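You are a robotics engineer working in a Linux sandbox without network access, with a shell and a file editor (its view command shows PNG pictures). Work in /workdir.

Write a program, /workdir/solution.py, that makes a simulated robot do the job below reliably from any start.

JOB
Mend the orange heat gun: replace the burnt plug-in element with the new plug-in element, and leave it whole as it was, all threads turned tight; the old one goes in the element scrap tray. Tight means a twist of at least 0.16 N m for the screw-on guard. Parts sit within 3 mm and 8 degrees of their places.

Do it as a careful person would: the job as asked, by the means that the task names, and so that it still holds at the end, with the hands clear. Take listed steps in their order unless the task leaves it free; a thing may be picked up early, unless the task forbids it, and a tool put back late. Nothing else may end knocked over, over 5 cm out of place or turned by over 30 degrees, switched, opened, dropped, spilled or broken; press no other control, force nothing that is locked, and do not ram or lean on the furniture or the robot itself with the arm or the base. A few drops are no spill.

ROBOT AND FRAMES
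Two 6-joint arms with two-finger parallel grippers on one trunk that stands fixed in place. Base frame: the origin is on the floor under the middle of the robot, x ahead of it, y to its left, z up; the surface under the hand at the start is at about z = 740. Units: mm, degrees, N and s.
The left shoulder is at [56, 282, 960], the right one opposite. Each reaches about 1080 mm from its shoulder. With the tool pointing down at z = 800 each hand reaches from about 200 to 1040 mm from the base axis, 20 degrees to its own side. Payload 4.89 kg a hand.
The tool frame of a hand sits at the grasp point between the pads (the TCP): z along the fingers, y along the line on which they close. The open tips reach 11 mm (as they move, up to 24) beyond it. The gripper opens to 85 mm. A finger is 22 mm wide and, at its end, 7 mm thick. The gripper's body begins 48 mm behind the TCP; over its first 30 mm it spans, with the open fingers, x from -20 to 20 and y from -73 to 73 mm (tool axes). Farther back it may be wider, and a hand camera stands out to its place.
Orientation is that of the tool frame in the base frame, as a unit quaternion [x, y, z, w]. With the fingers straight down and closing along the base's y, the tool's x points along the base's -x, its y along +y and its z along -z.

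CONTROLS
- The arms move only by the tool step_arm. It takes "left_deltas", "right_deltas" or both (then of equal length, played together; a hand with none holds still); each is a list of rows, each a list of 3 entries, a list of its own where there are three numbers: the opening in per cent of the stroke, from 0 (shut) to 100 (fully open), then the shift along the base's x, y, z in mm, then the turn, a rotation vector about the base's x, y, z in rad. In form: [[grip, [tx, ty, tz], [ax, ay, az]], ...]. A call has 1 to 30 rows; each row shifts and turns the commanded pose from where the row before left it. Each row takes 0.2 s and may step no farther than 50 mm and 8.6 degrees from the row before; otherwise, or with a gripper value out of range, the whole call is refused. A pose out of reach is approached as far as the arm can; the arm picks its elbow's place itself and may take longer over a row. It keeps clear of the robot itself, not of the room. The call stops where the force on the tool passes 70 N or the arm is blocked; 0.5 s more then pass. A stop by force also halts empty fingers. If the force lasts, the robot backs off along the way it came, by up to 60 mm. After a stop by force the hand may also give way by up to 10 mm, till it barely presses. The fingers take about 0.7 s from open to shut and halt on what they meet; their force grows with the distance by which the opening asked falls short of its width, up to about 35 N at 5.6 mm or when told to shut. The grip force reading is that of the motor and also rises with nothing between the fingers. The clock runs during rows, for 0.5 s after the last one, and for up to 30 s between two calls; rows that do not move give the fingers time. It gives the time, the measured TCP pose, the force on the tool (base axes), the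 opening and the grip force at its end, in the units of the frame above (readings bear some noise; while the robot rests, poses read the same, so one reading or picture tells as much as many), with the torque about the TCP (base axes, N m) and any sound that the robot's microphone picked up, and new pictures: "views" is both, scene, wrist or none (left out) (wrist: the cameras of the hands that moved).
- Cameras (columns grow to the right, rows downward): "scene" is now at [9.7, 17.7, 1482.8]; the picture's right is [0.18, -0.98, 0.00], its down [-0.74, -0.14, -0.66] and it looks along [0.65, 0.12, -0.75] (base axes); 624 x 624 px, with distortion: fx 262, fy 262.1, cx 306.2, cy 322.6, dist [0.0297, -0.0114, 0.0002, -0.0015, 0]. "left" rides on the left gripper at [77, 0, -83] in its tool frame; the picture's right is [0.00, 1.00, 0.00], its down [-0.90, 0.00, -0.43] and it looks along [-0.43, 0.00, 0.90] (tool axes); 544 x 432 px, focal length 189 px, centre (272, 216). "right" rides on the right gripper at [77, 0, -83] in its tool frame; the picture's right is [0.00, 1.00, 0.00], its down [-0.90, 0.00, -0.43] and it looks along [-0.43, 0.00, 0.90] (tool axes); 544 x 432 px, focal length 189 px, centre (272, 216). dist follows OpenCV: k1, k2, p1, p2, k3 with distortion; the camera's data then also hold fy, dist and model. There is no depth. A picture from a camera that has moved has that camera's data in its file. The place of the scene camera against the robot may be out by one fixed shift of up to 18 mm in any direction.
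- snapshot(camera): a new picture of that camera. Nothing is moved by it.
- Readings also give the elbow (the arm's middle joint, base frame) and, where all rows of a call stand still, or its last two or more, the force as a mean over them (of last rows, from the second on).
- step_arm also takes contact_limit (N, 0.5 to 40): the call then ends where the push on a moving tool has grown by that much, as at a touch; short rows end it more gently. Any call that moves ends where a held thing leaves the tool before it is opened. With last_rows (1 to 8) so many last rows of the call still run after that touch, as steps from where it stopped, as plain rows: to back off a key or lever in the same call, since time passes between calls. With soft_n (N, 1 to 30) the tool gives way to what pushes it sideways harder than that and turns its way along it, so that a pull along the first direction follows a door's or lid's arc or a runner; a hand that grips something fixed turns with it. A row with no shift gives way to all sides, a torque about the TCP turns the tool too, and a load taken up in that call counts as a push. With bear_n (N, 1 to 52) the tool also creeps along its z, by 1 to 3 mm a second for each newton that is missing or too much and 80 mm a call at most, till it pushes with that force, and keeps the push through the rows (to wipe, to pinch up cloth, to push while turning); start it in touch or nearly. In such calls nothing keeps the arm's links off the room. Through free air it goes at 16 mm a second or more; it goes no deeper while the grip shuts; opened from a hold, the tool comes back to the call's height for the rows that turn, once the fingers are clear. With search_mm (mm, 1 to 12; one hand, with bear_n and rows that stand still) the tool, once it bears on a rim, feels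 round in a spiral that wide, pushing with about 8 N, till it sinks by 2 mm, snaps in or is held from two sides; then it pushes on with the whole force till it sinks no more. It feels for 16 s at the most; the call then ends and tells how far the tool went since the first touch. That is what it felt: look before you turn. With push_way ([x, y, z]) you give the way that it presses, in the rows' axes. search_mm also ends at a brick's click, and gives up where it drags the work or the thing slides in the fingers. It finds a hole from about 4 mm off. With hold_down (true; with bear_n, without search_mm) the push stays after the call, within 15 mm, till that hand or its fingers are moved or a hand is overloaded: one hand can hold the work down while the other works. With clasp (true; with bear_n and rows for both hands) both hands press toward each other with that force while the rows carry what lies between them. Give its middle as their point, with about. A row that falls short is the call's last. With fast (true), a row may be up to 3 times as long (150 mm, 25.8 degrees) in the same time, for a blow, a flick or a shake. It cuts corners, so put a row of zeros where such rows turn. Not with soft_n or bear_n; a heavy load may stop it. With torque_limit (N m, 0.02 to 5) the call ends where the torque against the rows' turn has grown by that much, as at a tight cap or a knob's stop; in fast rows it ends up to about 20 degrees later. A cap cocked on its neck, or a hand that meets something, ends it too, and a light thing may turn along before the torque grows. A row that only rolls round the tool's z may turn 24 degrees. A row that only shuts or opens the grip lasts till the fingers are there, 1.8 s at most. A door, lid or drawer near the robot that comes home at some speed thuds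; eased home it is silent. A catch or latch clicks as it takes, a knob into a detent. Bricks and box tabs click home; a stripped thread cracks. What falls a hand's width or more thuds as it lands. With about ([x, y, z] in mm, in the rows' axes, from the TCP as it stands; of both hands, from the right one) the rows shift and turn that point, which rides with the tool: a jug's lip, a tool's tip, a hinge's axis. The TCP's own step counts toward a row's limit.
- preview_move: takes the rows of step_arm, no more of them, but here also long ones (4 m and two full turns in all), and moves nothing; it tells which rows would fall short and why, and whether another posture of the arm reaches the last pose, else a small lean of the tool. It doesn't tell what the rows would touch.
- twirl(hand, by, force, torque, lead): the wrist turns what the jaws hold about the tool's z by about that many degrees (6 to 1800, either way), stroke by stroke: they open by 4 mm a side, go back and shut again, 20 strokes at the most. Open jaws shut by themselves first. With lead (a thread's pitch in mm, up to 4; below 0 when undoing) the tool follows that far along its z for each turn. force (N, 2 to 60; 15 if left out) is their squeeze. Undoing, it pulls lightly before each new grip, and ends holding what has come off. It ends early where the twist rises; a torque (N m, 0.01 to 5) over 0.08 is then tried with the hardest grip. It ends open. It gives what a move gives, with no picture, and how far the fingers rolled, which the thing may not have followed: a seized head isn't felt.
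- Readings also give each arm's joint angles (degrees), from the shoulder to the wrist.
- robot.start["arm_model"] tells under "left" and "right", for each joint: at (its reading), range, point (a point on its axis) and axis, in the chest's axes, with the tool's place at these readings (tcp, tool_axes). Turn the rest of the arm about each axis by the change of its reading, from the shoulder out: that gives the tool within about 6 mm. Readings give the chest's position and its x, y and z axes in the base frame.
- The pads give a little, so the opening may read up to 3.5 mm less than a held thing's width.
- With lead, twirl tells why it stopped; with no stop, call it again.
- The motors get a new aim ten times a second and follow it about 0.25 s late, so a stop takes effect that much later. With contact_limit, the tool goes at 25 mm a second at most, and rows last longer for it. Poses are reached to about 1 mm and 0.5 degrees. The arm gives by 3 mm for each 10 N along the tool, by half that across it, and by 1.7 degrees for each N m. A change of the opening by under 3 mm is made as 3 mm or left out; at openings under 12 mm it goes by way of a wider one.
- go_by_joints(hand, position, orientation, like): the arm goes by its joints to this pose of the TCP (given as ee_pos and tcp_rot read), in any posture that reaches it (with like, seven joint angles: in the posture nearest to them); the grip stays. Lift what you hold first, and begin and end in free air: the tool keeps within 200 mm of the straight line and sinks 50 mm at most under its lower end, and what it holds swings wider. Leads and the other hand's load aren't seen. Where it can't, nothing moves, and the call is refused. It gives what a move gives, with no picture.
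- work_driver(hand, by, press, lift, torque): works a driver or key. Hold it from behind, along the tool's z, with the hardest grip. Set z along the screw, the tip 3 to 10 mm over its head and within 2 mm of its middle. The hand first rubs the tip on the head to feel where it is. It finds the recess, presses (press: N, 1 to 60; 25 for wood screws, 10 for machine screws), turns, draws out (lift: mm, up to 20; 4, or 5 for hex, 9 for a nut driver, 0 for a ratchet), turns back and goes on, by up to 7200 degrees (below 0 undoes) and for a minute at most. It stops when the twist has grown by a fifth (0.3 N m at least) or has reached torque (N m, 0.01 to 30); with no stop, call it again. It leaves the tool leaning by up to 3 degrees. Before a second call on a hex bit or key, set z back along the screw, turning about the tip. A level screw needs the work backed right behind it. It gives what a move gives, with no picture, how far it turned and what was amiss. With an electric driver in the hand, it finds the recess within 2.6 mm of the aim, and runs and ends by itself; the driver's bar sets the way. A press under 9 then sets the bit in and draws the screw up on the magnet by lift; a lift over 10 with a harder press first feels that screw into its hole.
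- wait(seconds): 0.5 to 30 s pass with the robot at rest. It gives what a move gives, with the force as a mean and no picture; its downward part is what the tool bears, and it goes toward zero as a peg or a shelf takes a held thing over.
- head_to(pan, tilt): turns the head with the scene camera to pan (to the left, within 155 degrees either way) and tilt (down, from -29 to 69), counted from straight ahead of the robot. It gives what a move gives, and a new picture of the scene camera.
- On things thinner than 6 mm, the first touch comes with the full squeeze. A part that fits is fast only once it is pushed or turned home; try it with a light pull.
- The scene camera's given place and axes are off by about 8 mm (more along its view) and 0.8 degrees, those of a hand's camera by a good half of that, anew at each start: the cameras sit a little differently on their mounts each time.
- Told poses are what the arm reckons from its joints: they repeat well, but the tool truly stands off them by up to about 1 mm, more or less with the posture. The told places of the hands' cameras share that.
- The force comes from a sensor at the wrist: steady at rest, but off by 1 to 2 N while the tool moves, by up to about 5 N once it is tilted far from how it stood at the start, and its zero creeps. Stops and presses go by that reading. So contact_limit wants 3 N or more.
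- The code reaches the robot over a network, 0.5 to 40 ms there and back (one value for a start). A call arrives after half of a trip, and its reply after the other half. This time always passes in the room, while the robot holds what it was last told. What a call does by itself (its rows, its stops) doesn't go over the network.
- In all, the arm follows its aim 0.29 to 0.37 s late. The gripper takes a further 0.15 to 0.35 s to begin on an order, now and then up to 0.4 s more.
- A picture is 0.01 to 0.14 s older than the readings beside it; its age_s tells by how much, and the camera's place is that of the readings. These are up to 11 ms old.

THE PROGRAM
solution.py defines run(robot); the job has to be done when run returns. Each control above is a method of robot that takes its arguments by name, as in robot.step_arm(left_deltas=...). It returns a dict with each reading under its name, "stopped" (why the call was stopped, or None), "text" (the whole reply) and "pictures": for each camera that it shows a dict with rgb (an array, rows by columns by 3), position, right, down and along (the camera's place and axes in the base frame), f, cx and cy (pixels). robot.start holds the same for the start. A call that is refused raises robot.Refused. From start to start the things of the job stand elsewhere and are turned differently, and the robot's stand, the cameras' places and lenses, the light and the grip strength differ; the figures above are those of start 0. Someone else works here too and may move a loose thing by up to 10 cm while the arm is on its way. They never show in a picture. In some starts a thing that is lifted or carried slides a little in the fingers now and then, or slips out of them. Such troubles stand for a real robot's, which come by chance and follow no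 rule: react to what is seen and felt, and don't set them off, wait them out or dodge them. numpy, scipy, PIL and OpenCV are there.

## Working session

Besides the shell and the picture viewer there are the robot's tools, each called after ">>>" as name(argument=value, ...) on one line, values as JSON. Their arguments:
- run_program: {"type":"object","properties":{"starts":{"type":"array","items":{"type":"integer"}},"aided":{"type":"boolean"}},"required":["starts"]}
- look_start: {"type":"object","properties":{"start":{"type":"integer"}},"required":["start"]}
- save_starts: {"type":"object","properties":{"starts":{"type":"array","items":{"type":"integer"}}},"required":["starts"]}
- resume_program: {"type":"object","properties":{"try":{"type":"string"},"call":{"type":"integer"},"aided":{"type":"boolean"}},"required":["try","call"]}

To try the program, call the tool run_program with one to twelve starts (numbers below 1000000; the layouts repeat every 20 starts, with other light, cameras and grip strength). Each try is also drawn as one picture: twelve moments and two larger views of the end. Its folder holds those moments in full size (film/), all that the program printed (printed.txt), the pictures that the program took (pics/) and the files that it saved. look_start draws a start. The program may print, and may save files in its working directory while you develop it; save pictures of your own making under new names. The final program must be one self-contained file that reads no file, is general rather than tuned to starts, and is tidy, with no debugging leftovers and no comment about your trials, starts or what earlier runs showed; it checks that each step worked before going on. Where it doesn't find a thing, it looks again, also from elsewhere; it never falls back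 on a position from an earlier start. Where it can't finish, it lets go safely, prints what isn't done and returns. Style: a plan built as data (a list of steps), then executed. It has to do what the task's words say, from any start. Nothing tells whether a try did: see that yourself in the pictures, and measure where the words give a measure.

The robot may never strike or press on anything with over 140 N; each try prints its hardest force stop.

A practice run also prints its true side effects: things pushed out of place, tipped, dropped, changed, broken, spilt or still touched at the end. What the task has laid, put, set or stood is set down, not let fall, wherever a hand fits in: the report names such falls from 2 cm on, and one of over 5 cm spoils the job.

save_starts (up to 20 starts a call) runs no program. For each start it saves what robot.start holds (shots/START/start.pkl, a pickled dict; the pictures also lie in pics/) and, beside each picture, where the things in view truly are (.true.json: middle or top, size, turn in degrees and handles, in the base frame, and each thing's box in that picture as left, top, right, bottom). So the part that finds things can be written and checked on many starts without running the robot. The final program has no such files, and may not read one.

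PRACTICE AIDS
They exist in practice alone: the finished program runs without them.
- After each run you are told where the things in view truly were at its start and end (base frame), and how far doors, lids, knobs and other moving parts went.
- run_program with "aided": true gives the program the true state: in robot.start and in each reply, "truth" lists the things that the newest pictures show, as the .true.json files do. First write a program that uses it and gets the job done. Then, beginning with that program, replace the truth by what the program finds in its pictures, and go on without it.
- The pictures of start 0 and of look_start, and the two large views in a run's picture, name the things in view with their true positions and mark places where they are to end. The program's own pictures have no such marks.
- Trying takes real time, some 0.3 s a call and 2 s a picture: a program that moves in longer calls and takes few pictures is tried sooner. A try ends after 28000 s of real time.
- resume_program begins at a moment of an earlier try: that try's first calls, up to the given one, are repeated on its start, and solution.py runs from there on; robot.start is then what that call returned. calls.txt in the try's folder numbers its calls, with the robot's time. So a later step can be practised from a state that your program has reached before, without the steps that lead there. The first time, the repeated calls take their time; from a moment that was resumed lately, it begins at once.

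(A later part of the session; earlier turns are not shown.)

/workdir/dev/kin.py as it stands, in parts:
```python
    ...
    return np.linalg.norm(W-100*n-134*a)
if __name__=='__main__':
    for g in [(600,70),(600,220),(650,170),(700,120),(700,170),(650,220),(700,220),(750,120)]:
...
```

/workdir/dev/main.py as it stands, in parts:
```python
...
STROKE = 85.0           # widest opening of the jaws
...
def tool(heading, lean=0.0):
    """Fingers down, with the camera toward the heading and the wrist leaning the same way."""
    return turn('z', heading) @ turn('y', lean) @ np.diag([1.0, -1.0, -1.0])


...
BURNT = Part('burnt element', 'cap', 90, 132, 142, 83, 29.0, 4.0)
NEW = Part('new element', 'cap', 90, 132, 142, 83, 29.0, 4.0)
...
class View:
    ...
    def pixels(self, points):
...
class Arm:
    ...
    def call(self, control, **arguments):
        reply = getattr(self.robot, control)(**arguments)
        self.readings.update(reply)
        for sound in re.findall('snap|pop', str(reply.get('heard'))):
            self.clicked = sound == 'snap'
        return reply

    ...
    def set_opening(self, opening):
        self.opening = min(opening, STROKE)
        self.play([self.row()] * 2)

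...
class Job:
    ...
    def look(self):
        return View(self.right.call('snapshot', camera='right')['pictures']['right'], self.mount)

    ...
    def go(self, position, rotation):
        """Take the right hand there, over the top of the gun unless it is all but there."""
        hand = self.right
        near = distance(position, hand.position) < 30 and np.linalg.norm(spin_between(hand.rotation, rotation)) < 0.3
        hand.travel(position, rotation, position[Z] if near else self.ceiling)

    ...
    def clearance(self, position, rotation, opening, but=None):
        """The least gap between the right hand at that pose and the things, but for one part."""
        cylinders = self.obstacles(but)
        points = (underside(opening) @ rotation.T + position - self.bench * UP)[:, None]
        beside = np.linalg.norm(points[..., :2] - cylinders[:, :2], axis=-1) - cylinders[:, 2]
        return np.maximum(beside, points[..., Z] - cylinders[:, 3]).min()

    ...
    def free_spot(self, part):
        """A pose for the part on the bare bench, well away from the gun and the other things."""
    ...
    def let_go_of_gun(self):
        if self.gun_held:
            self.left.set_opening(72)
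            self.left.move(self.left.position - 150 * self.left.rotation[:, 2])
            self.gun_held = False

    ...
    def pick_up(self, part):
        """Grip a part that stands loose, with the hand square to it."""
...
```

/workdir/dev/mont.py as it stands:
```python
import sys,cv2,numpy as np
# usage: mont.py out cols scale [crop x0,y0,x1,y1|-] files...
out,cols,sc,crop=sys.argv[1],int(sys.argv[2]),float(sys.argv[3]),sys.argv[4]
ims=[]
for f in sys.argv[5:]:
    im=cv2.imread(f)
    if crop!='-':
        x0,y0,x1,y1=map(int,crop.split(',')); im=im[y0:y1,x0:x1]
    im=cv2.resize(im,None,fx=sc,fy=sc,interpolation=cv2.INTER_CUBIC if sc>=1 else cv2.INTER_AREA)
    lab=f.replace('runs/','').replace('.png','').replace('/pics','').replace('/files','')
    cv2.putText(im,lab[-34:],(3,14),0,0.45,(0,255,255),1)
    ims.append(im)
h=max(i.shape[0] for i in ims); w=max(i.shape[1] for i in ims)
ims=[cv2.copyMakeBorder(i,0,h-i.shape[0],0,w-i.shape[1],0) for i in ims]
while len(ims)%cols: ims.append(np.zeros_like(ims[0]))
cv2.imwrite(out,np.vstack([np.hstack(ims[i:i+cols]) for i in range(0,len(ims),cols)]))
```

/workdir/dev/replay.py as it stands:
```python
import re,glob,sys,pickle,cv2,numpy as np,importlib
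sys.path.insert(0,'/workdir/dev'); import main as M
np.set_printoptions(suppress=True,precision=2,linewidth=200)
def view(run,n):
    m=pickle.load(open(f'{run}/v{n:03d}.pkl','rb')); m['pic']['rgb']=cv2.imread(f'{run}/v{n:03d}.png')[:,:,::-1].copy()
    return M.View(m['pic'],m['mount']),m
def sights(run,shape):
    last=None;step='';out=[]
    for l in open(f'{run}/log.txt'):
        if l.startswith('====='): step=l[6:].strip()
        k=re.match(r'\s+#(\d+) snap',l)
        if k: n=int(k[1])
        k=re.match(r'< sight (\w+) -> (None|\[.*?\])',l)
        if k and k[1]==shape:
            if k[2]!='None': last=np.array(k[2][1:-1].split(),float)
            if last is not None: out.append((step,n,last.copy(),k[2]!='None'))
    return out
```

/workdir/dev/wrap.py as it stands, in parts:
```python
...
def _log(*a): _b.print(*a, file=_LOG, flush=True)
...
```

```bash
cd /workdir; awk '/===== put the tube and/,0' runs/027_start15/log.txt | grep -v snapshot | cut -c1-200 | sed -n 7,50p
```

```text
< measure_on_gun cap -> [651.11 71.2 963.82 -82.6 0. ] 
> pick_up outlet tube
< grip_heading outlet tube -> -97.60 T[tube [510, 125, 789] top 838 yaw -91 tilt 0]
  #236 [458] r step_ p=[651.4 71.4 1065.1] h=-82.5 z=[-0.2 -0.0] j7=-67.8 f=[0.1 0.1 -0.5] w=60.5 e=[0.2 0.3 0.2][-0.0 0.2 0.1] 
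  #237 [459] r step_ p=[510.7 126.5 1064.9] h=-97.2 z=[0.0 0.0] j7=-43.2 f=[-0.1 0.7 -0.1] w=60.5 e=[-0.1 0.1 0.0][-0.0 -0.0 0.4] 
  #238 [461] r step_ p=[511.0 126.4 877.6] h=-97.7 z=[0.0 0.0] j7=-42.8 f=[0.0 0.3 0.0] w=60.5 e=[0.2 0.0 -0.3][0.0 0.0 -0.1] 
< sight rim -> [510.87 126.3 839.88 -82.6 0. ] support 0.97
< locate outlet tube -> [510.87 126.3 839.88 -82.6 0. ] T[tube [510, 125, 789] top 838 yaw -91 tilt 0]
< grip_heading outlet tube -> -97.60 T[tube [510, 125, 789] top 838 yaw -91 tilt 0]
> grasp outlet tube [510.87 126.3 839.88 -82.6 0. ] -97.60
  #240 [462] r step_ p=[511.1 126.5 865.7] h=-97.7 z=[0.0 0.0] j7=-42.8 f=[-0.4 0.0 0.0] w=60.5 e=[0.2 0.2 -0.2][0.0 0.0 -0.1] 
< sight rim -> [510.67 126.28 839.88 -82.6 0. ] support 0.88
  #242 [465] r step_* p=[510.5 126.5 824.8] h=-97.7 z=[0.0 0.0] j7=-42.8 f=[-0.2 0.3 0.3] w=60.5 e=[-0.4 0.2 -0.1][0.0 0.0 -0.1] 
  #243 [466] r step_ p=[510.5 126.5 825.0] h=-97.7 z=[0.0 0.0] j7=-42.7 f=[-0.4 0.7 0.7] w=60.5 e=[-0.4 0.2 0.1][0.0 0.0 -0.1] 
  #244 [468] r step_ p=[510.5 126.5 825.0] h=-97.7 z=[-0.2 0.0] j7=-42.8 f=[0.0 0.5 0.4] w=35.6 e=[-0.3 0.2 0.1][0.0 0.2 -0.1] 
< fit_in_hand view -> [510.66 126.26 839.46 -82.6 2.09] T[tube [510, 125, 789] top 838 yaw -91 tilt 0] expected [510.53 126.34 839.88 -82.6 -0.01] bias None support 1.00
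< grasp outlet tube -> True T[tube [510, 125, 789] top 838 yaw -91 tilt 0]
  #246 [470] r step_ p=[510.7 126.4 864.8] h=-97.7 z=[0.0 0.0] j7=-42.8 f=[-0.3 0.6 -0.6] w=24.8 ## stopped in row 3 (right hand): the held thing left the tool; the commanded pose is now the measured 
> find_dropped outlet tube
  #247 [471] r step_ p=[510.7 126.4 864.8] h=-97.7 z=[0.0 0.0] j7=-42.7 f=[0.0 0.8 -0.4] w=60.8 e=[0.0 0.0 0.0][-0.0 -0.0 -0.0] 
> seek rim [510.7 126.4 839.88 -82.6 0. ] 130
  #248 preview every row is in reach
  #249 [473] r step_ p=[510.2 125.8 1064.3] h=-97.7 z=[0.0 0.0] j7=-42.8 f=[0.1 0.1 -0.4] w=60.8 e=[-0.5 -0.6 -0.6][-0.0 -0.0 -0.0] 
  #250 [474] r step_ p=[511.1 126.9 1064.9] h=-82.7 z=[-0.2 -0.0] j7=-57.7 f=[-0.3 0.0 -0.2] w=60.8 e=[0.4 0.5 0.0][-0.0 0.2 -0.1] 
< sight rim -> [505.79 147.94 839.88 -82.6 0. ] support 0.92
< seek rim -> [505.79 147.94 839.88 -82.6 0. ]
< find_dropped outlet tube -> None T[tube [505, 147, 789] top 838 yaw -68 tilt 0]
  #252 [477] r step_ p=[651.3 70.6 1064.7] h=-82.8 z=[-0.2 -0.0] j7=-67.6 f=[-0.6 0.1 0.4] w=85.2 e=[0.2 -0.6 -0.2][-0.0 0.2 -0.2] 
  #253 [478] r step_ p=[651.4 71.4 1001.6] h=-82.8 z=[0.0 -0.0] j7=-67.6 f=[0.0 0.2 0.4] w=85.2 e=[0.3 0.2 -0.3][0.0 -0.0 -0.2] 
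< sight cap -> [651.3 71.08 963.88 -82.6 0. ] support 1.00
  #255 [480] r step_ p=[651.5 71.3 1001.8] h=97.4 z=[0.0 -0.2] j7=112.3 f=[-0.2 0.3 0.7] w=85.2 e=[0.3 0.1 -0.0][-0.2 -0.0 0.0] 
< sight cap -> [651.28 71.25 963.88 -82.6 0. ] support 1.00
  #257 [483] r step_ p=[651.5 71.4 1001.9] h=-82.5 z=[-0.0 0.2] j7=-67.9 f=[-0.3 0.3 0.1] w=85.2 e=[0.3 0.2 0.1][0.2 0.0 0.2] 
< measure_on_gun cap -> [651.31 71.14 963.78 -82.6 0. ] 
> pick_up outlet tube
< grip_heading outlet tube -> -112.60 T[tube [505, 147, 789] top 838 yaw -68 tilt 0]
  #258 [484] r step_ p=[651.0 71.2 1064.5] h=-82.5 z=[-0.0 0.2] j7=-67.9 f=[0.1 0.4 -0.7] w=60.5 e=[-0.2 -0.0 -0.4][0.2 0.0 0.2] 
  #259 [486] r step_ p=[505.5 148.1 1064.7] h=-112.4 z=[0.0 0.0] j7=-26.3 f=[0.4 -0.2 -0.2] w=60.5 e=[-0.3 0.2 -0.2][-0.0 -0.0 0.2] 
  #260 [488] r step_ p=[505.8 148.0 877.8] h=-112.4 z=[-0.0 -0.2] j7=-26.4 f=[-0.1 0.2 -0.2] w=60.5 e=[0.0 0.1 -0.1][-0.2 0.0 0.2] 
< sight rim -> [505.74 147.97 839.88 -82.6 0. ] support 0.93
< locate outlet tube -> [505.74 147.97 839.88 -82.6 0. ] T[tube [505, 147, 789] top 838 yaw -68 tilt 0]
< grip_heading outlet tube -> -112.60 T[tube [505, 147, 789] top 838 yaw -68 tilt 0]
> grasp outlet tube [505.74 147.97 839.88 -82.6 0. ] -112.60
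  #262 [489] r step_ p=[506.0 148.4 865.7] h=-112.4 z=[0.0 0.0] j7=-26.4 f=[0.3 0.2 0.5] w=60.5 e=[0.3 0.4 -0.2][-0.0 0.0 0.2] 
```

```bash
cd /workdir; grep -n -B3 -A12 "left the tool" runs/027_start2/log.txt | cut -c1-200 | grep -v snapshot | head -20; ls runs/027_start18/v2[789]*.png runs/027_start18/v3*.png; python3 dev/mont.py pics/f18.png 2 1.3 - $(ls runs/027_start18/v*.png | tail -5 | head -4)
```

```text
453-< fit_in_hand view -> [426.58 -34.22 799.82 -83.04 -0.15] T[nozzle [425, -36, 769] top 798 yaw -91 tilt 0] expected [426.93 -34.77 799.82 -83.16 -0.15] bias None support 0.83
454-< grasp nozzle -> True T[nozzle [425, -36, 769] top 798 yaw -91 tilt 0]
455:  #295 [610] r step_ p=[425.6 -35.2 808.1] h=-83.0 z=[-0.1 -0.2] j7=-65.0 f=[0.6 -0.3 1.6] w=19.1 ## stopped in row 3 (right hand): the held thing left the tool; the commanded pose is now the meas
456-> find_dropped nozzle
457-  #296 [611] r step_ p=[425.5 -35.2 808.2] h=-83.0 z=[-0.2 -0.2] j7=-65.0 f=[0.1 -0.4 -0.2] w=64.7 e=[-0.1 0.0 0.1][0.1 0.1 -0.0] 
458-> seek slot [425.5 -35.2 799.82 -82.51 0. ] 130
459-  #297 preview every row is in reach
460-  #298 [613] r step_ p=[425.7 -34.9 930.1] h=-83.0 z=[-0.1 -0.2] j7=-65.1 f=[0.3 -0.5 -0.4] w=64.7 e=[0.1 0.3 0.3][-0.0 0.0 -0.0] 
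461-  #299 [614] r step_ p=[425.7 -34.9 930.0] h=-82.5 z=[-0.2 -0.2] j7=-65.6 f=[0.3 -0.3 -0.7] w=64.7 e=[0.2 0.3 0.2][-0.2 0.2 0.1] 
463-< sight slot -> [425.5 -22.29 799.82 -74.36 0. ] support 0.93
464-< seek slot -> [425.5 -22.29 799.82 -74.36 0. ]
465-< find_dropped nozzle -> None T[nozzle [424, -23, 769] top 798 yaw -82 tilt 0]
466-  #301 [625] r step_ p=[425.4 -35.2 1064.8] h=-82.5 z=[-0.2 0.3] j7=-65.8 f=[0.7 -0.3 -0.8] w=84.8 e=[-0.2 -0.1 -0.0][0.4 0.1 0.0] 
467-  #302 [628] r step_ p=[601.9 121.5 1063.9] h=-82.6 z=[0.1 0.1] j7=-62.5 f=[0.2 -1.1 -0.4] w=84.8 e=[-0.2 -0.2 -0.9][0.1 -0.1 -0.1] 
runs/027_start18/v270.png
runs/027_start18/v274.png
runs/027_start18/v280.png
runs/027_start18/v285.png
runs/027_start18/v290.png
runs/027_start18/v295.png
runs/027_start18/v300.png
```

View /workdir/pics/f18.png

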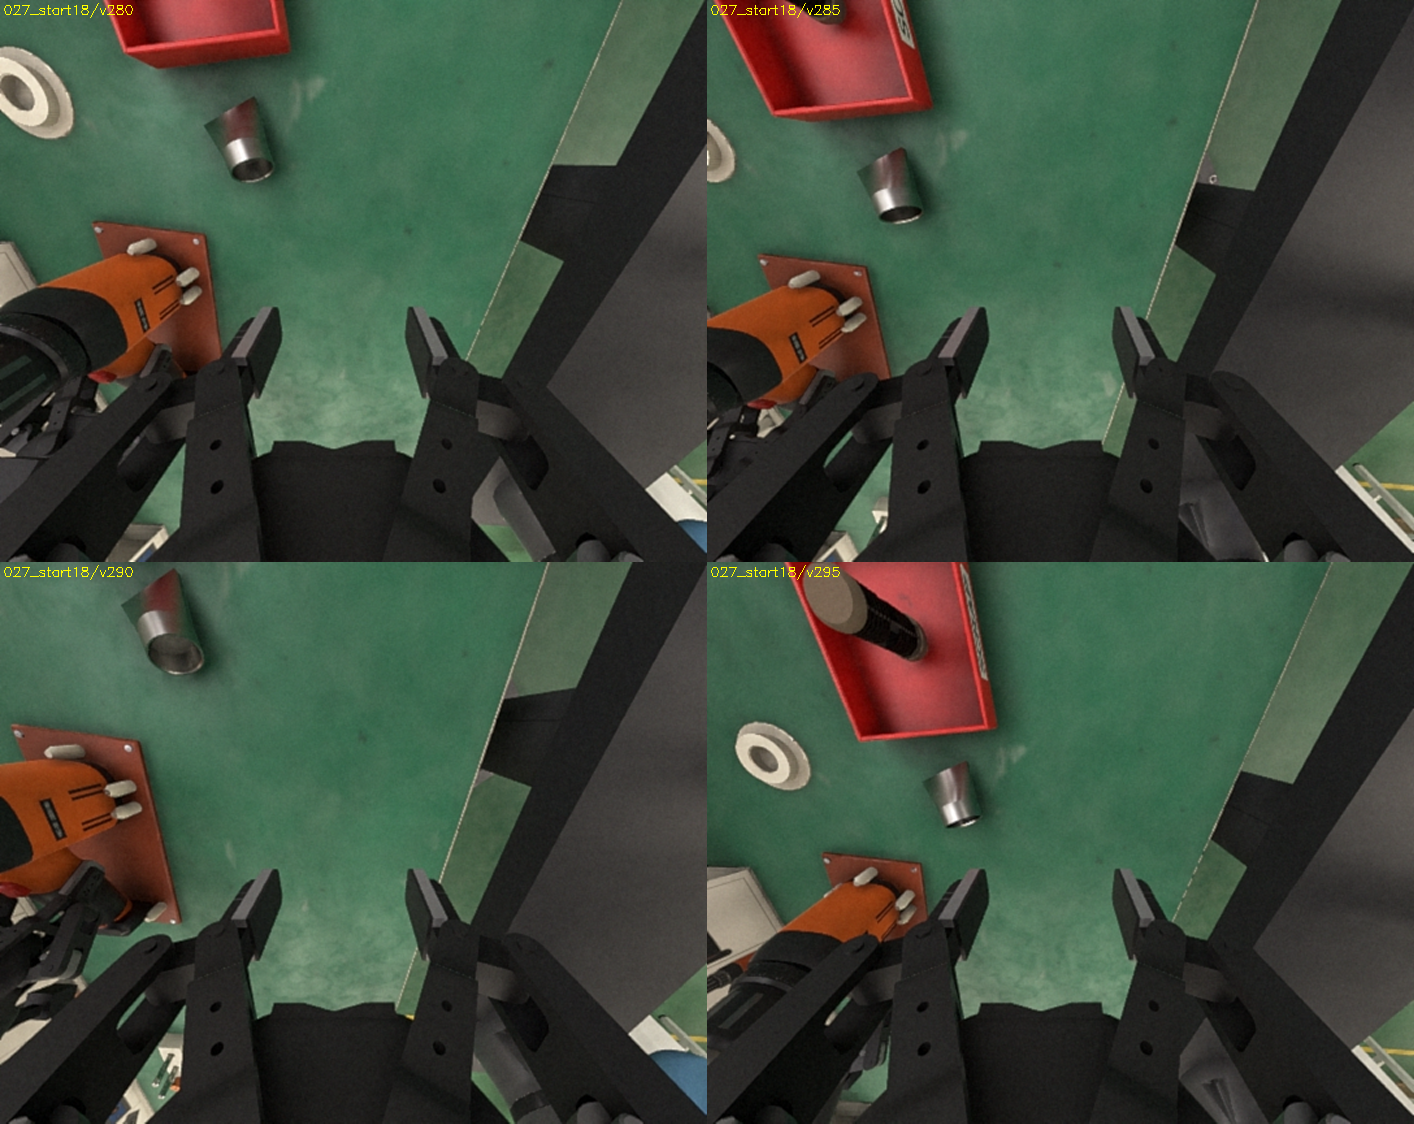

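```bash
cd /workdir/dev; cat > x_drop.py <<'E'

# throwaway: drop each part, then photograph it
_rng = np.random.default_rng()
def _drop(job, pose):
    hand, part = job.right, job.hold.part
    if part is BURNT: pose = job.free_spot(part)
    job.go(np.array([pose[0] + 30, pose[1] - 10, job.bench + 190 + part.grip]), tool(job.heading + _rng.uniform(-60, 60), _rng.choice([-25, 25])))
    hand.set_opening(STROKE); job.hold = None
    hand.call('wait', seconds=3)
    job.places[part] = pose
    job.go(np.array([pose[0], pose[1], job.ceiling]), tool(job.heading)); job.look()
def _photos(job):
    job.let_go_of_gun()
    for key in ('nozzle', 'guard', 'tube', 'burnt', 'new p'):
        o = [o for k, o in _TR.items() if key in k][0]; c = np.array(o['centre'], float); _log('PHOTO', key, o)
        if c[2] < 700: continue
        for dx, dy, h, hd in ((-60, 40, 320, -82), (0, 77, 190, -90), (77, 0, 120, -180)):
            p = np.array([c[0] + dx, c[1] + dy, 740 + h])
            if job.clearance(p, tool(hd), 85) < 0: p[2] = job.ceiling
            try: job.go(p, tool(hd)); job.look()
            except Trouble as t: _log(t)
def _dropnew(job):
    job.pick_up(NEW); _drop(job, job.free_spot(NEW))
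Job.set_down = _drop
PLAN = PLAN[:10] + [('drop new', _dropnew), ('photos', _photos)]
E
cat > mkx.sh <<'E'
#!/bin/bash
cd /workdir; { cat dev/main.py; echo "_STEPS = 99"; cat dev/$1; cat dev/wrap.py; } > solution.py; python3 -c "
import ast;ast.parse(open('/workdir/solution.py').read())"
E
chmod +x mkx.sh; ./mkx.sh x_drop.py; grep -n "^    ('" main.py | head -12
```

```text
1098:    ('find the gun', Job.find_gun),
1099:    ('find the new element', Job.find_new_element),
1100:    ('calibrate the hand camera', Job.calibrate_camera),
1101:    ('measure the gun', Job.measure_gun),
1102:    ('find the tray and room for the parts', Job.survey_bench),
1103:    ('hold the gun', Job.hold_gun),
1104:    ('pull the nozzle off', Job.remove, NOZZLE, Job.pull_off, Job.park),
1105:    ('unscrew the guard', Job.remove, GUARD, Job.unscrew, Job.park),
1106:    ('lift the tube and its sleeve off', Job.remove, TUBE, Job.lift_off, Job.park),
1107:    ('pull the burnt element out and scrap it', Job.remove, BURNT, Job.pull_off, Job.scrap),
1108:    ('plug the new element in', Job.fit_part, NEW, 'socket', Job.push_home, Job.pull_off),
1109:    ('put the tube and its sleeve back', Job.fit_part, TUBE, 'cap', Job.leave_seated, Job.lift_off),
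```

>>> run_program(starts=[0,4,7,10], aided=true)

```text
start 0: the program ran to its end; ended at 435 s after 225 calls; force stops 0; side effects: rg burnt was dropped, not set down; picture: runs/028_start0/film.png
truly, at the start (base frame, mm): flanged outlet tube middle [600.0, 120.0, 931.0], turned -90.0 degrees; new plug-in element middle [680.0, -50.0, 788.0], turned -90.0 degrees; screw-on guard middle [600.0, 120.0, 899.0], turned -90.0 degrees; wide nozzle middle [600.0, 120.0, 991.0], turned -90.0 degrees; element scrap tray top [518.0, -163.0, 744.0], turned -95.0 degrees; element scrap tray middle [518.0, -163.0, 757.0], turned -95.0 degrees
truly, at the end (base frame, mm): flanged outlet tube middle [302.0, -74.0, 761.0], turned -130.0 degrees; mica sleeve middle [324.0, -89.0, 762.0], turned -129.0 degrees; new plug-in element middle [301.0, 46.0, 755.0], turned -84.0 degrees; screw-on guard middle [521.0, 345.0, 769.0], turned -6.0 degrees; wide nozzle middle [332.0, 126.0, 754.0], turned 64.0 degrees; burnt plug-in element middle [486.0, -277.0, 755.0], turned -105.0 degrees; element scrap tray top [518.0, -163.0, 744.0], turned -95.0 degrees; stripped gun body middle [601.0, 185.0, 815.0], turned -90.0 degrees; element scrap tray middle [518.0, -163.0, 757.0], turned -95.0 degrees; hot end leaflet middle [788.0, 509.0, 873.0], turned -83.0 degrees; guide pillar middle [605.0, 645.0, 777.0], turned -90.0 degrees
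The heat gun is mended.

start 4: the program ran to its end; ended at 415 s after 221 calls; force stops 0; side effects: rg burnt was dropped, not set down; picture: runs/028_start4/film.png
truly, at the start (base frame, mm): flanged outlet tube middle [600.0, 70.0, 931.0], turned -90.0 degrees; new plug-in element middle [680.0, -100.0, 788.0], turned -90.0 degrees; screw-on guard middle [600.0, 70.0, 899.0], turned -90.0 degrees; wide nozzle middle [600.0, 70.0, 991.0], turned -90.0 degrees; element scrap tray top [566.0, -277.0, 744.0], turned -120.0 degrees; element scrap tray middle [566.0, -277.0, 757.0], turned -120.0 degrees
truly, at the end (base frame, mm): flanged outlet tube middle [475.0, 101.0, 789.0], turned -106.0 degrees; mica sleeve middle [475.0, 101.0, 760.0], turned -106.0 degrees; new plug-in element middle [384.0, -540.0, 751.0], turned -90.0 degrees; screw-on guard middle [395.0, -20.0, 767.0], turned -24.0 degrees; wide nozzle middle [417.0, 202.0, 754.0], turned 130.0 degrees; burnt plug-in element middle [465.0, -326.0, 755.0], turned -162.0 degrees; element scrap tray top [566.0, -277.0, 744.0], turned -120.0 degrees; stripped gun body middle [600.0, 135.0, 815.0], turned -90.0 degrees; heater core middle [325.0, -760.0, 785.0], turned -90.0 degrees; element scrap tray middle [566.0, -277.0, 757.0], turned -120.0 degrees; lower housing shell middle [496.0, -854.0, 758.0], turned -86.0 degrees; hot end leaflet middle [808.0, 470.0, 873.0], turned -108.0 degrees; guide pillar middle [605.0, 595.0, 777.0], turned -90.0 degrees
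The heat gun is mended.

start 7: the program ran to its end; ended at 343 s after 166 calls; force stops 0; side effects: rg burnt was dropped, not set down; picture: runs/028_start7/film.png
truly, at the start (base frame, mm): flanged outlet tube middle [600.0, 70.0, 931.0], turned -90.0 degrees; new plug-in element middle [680.0, -100.0, 788.0], turned -90.0 degrees; screw-on guard middle [600.0, 70.0, 899.0], turned -90.0 degrees; wide nozzle middle [600.0, 70.0, 991.0], turned -90.0 degrees; element scrap tray top [563.0, -222.0, 744.0], turned -67.0 degrees; stripped gun body middle [600.0, 135.0, 815.0], turned -90.0 degrees
truly, at the end (base frame, mm): flanged outlet tube middle [467.0, 306.0, 761.0], turned 82.0 degrees; mica sleeve middle [496.0, 304.0, 762.0], turned 84.0 degrees; new plug-in element middle [680.0, -100.0, 788.0], turned -90.0 degrees; screw-on guard middle [866.0, -224.0, 769.0], turned 113.0 degrees; wide nozzle middle [347.0, 162.0, 754.0], turned 100.0 degrees; burnt plug-in element middle [339.0, -244.0, 755.0], turned -100.0 degrees; element scrap tray top [565.0, -222.0, 744.0], turned -67.0 degrees; stripped gun body middle [601.0, 135.0, 815.0], turned -90.0 degrees; hot end leaflet middle [881.0, 286.0, 873.0], turned -91.0 degrees; element scrap tray middle [565.0, -222.0, 757.0], turned -67.0 degrees; guide pillar middle [605.0, 595.0, 777.0], turned -90.0 degrees
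Could not pull the burnt element out and scrap it: the scrap tray does not stand still.
Not done: pull the burnt element out and scrap it; drop new; photos.

start 10: the program ran to its end; ended at 436 s after 230 calls; force stops 0; side effects: rg burnt was dropped, not set down; picture: runs/028_start10/film.png
truly, at the start (base frame, mm): flanged outlet tube middle [650.0, 70.0, 931.0], turned -90.0 degrees; new plug-in element middle [730.0, -100.0, 788.0], turned -90.0 degrees; screw-on guard middle [650.0, 70.0, 899.0], turned -90.0 degrees; wide nozzle middle [650.0, 70.0, 991.0], turned -90.0 degrees; element scrap tray top [635.0, -240.0, 744.0], turned -117.0 degrees
truly, at the end (base frame, mm): flanged outlet tube middle [502.0, -299.0, 761.0], turned 37.0 degrees; mica sleeve middle [485.0, -278.0, 762.0], turned 37.0 degrees; new plug-in element middle [537.0, 130.0, 785.0], turned -128.0 degrees; screw-on guard middle [371.0, -96.0, 767.0], turned -20.0 degrees; wide nozzle middle [474.0, -414.0, 754.0], turned -166.0 degrees; burnt plug-in element middle [428.0, -344.0, 755.0], turned -84.0 degrees; element scrap tray top [636.0, -241.0, 744.0], turned -116.0 degrees; stripped gun body middle [649.0, 135.0, 815.0], turned -90.0 degrees; hot end leaflet middle [845.0, 410.0, 873.0], turned -80.0 degrees; guide pillar middle [655.0, 595.0, 777.0], turned -90.0 degrees
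The heat gun is mended.
```

```bash
cd /workdir; awk '/===== pull the burnt/,0' runs/028_start7/log.txt | grep -E "search_col|snapshot|sight" | cut -c1-150 | tail -24; grep "search_colours tray" runs/028_start7/log.txt | head -1; grep -h PHOTO runs/028_start{0,10}/log.txt | cut -c1-220;  python3 dev/mont.py pics/f7.png 3 0.85 - $(ls runs/028_start7/v*.png | tail -7 | head -6)
```

```text
  #121 snapshot
< sight cap -> [602.87 69.9 963.19 -82.47 0. ] support 0.91
  #123 snapshot
< sight cap -> [603.03 69.89 963.19 -82.47 0. ] support 0.95
  #126 snapshot
< sight cap -> [602.73 70.19 963.15 -82.47 0. ] support 0.93
  #130 snapshot
  #142 snapshot
< search_colours tray -> (0.71 [ 557.33 -243.2 740. 24. 0. ])
  #144 snapshot
< search_colours tray -> (0.66 [ 579.19 -251.99 740. 108. 0. ])
  #146 snapshot
< search_colours tray -> (0.59 [ 568.26 -224.13 740. 108. 0. ])
  #150 snapshot
< search_colours tray -> (0.71 [ 557.18 -243.66 740. 24. 0. ])
  #152 snapshot
< search_colours tray -> (0.62 [ 583.32 -250.37 740. 120. 0. ])
  #154 snapshot
< search_colours tray -> (0.58 [ 581.18 -263.44 740. 108. 0. ])
  #162 snapshot
< search_colours tray -> (0.96 [ 565.28 -221.39 740. 108. 0. ])
PHOTO nozzle {'name': 'wide nozzle', 'centre': [332.0, 126.0, 754.0], 'size': [56.0, 41.0, 58.0], 'yaw': 64.0, 'tilt': 114, 'foot_top_z': [724.0, 785.0]}
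PHOTO guard {'name': 'screw-on guard', 'centre': [521.0, 345.0, 769.0], 'size': [62.0, 62.0, 55.0], 'yaw': -6.0, 'tilt': 98, 'foot_top_z': [724.0, 814.0]}
PHOTO tube {'name': 'flanged outlet tube', 'centre': [302.0, -74.0, 761.0], 'size': [48.0, 48.0, 98.0], 'yaw': -130.0, 'tilt': 94, 'foot_top_z': [724.0, 797.0]}
PHOTO burnt {'name': 'burnt plug-in element', 'centre': [486.0, -277.0, 755.0], 'size': [31.0, 31.0, 90.0], 'yaw': -105.0, 'tilt': 91, 'foot_top_z': [733.0, 777.0]}
PHOTO new p {'name': 'new plug-in element', 'centre': [301.0, 46.0, 755.0], 'size': [31.0, 31.0, 90.0], 'yaw': -84.0, 'tilt': 91, 'foot_top_z': [733.0, 777.0]}
PHOTO nozzle {'name': 'wide nozzle', 'centre': [474.0, -414.0, 754.0], 'size': [56.0, 41.0, 58.0], 'yaw': -166.0, 'tilt': 114, 'foot_top_z': [724.0, 785.0]}
PHOTO guard {'name': 'screw-on guard', 'centre': [371.0, -96.0, 767.0], 'size': [62.0, 62.0, 55.0], 'yaw': -20.0, 'tilt': 0, 'foot_top_z': [740.0, 795.0]}
PHOTO tube {'name': 'flanged outlet tube', 'centre': [502.0, -299.0, 761.0], 'size': [48.0, 48.0, 98.0], 'yaw': 37.0, 'tilt': 94, 'foot_top_z': [729.0, 792.0]}
PHOTO burnt {'name': 'burnt plug-in element', 'centre': [428.0, -344.0, 755.0], 'size': [31.0, 31.0, 90.0], 'yaw': -84.0, 'tilt': 91, 'foot_top_z': [735.0, 775.0]}
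PHOTO new p {'name': 'new plug-in element', 'centre': [537.0, 130.0, 785.0], 'size': [31.0, 31.0, 90.0], 'yaw': -128.0, 'tilt': 0, 'foot_top_z': [740.0, 830.0]}
```

View /workdir/pics/f7.png

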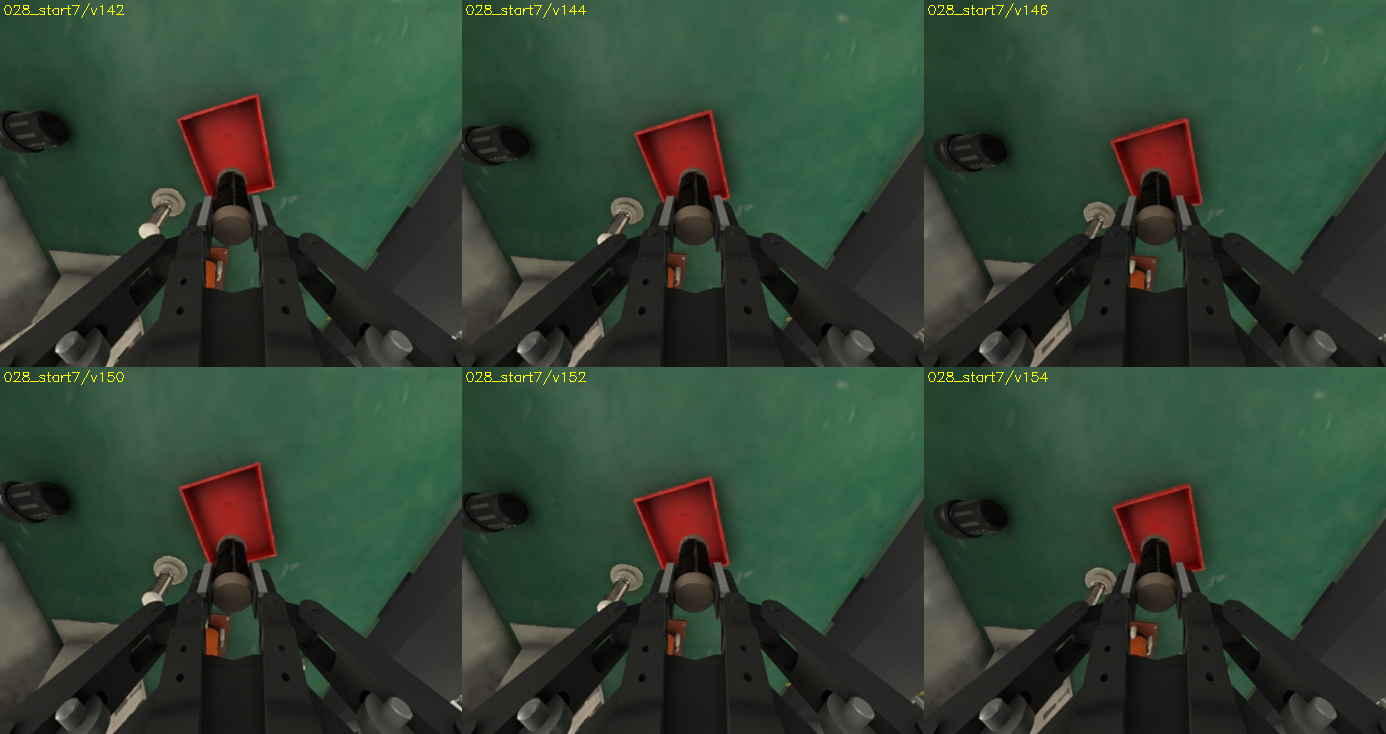

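```bash
cd /workdir/dev; cat > t6.py <<'E'
from replay import *
import ast
def photos(run):
    out=[];cur=None
    for l in open(run+'/log.txt'):
        if l.startswith('PHOTO'): key=l[6:l.index('{')].strip(); cur=(key,ast.literal_eval(l[l.index('{'):]))
        k=re.match(r'\s+#(\d+) snap',l)
        if k and cur: out.append((cur[0],cur[1],int(k[1])))
    return out
if __name__=='__main__':
  rows=[]
  for run in sorted(glob.glob('/workdir/runs/028_*')):
    t=[]
    for key,o,n in photos(run):
        v,m=view(run,n); c=np.array(o['centre'],float)
        g=np.arange(-70,70,0.7); P=np.stack(np.meshgrid(g,g[::-1]),-1); P=np.dstack([P+c[:2],np.full(P.shape[:2],c[2])])
        px=v.pixels(P).astype(np.float32)
        im=cv2.remap(v.picture['rgb'][:,:,::-1].copy(),px,None,cv2.INTER_CUBIC); cv2.putText(im,f'{run[-2:]} {n} {o["yaw"]:.0f}',(2,12),0,0.45,(0,255,255)); t.append((key,im))
    for key in ('nozzle','guard','tube','burnt','new p'):
        x=[im for k,im in t if k==key]
        if len(x)==3: rows.append((key,np.hstack([x[0],x[2]])))
  rows=[r for _,r in sorted(rows,key=lambda r:r[0])]
  while len(rows)%3: rows.append(rows[0]*0)
  cv2.imwrite('/workdir/pics/lying.png',np.vstack([np.hstack(rows[i:i+3]) for i in range(0,len(rows),3)]))
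E
python3 t6.py
```

```text
(no output)
```

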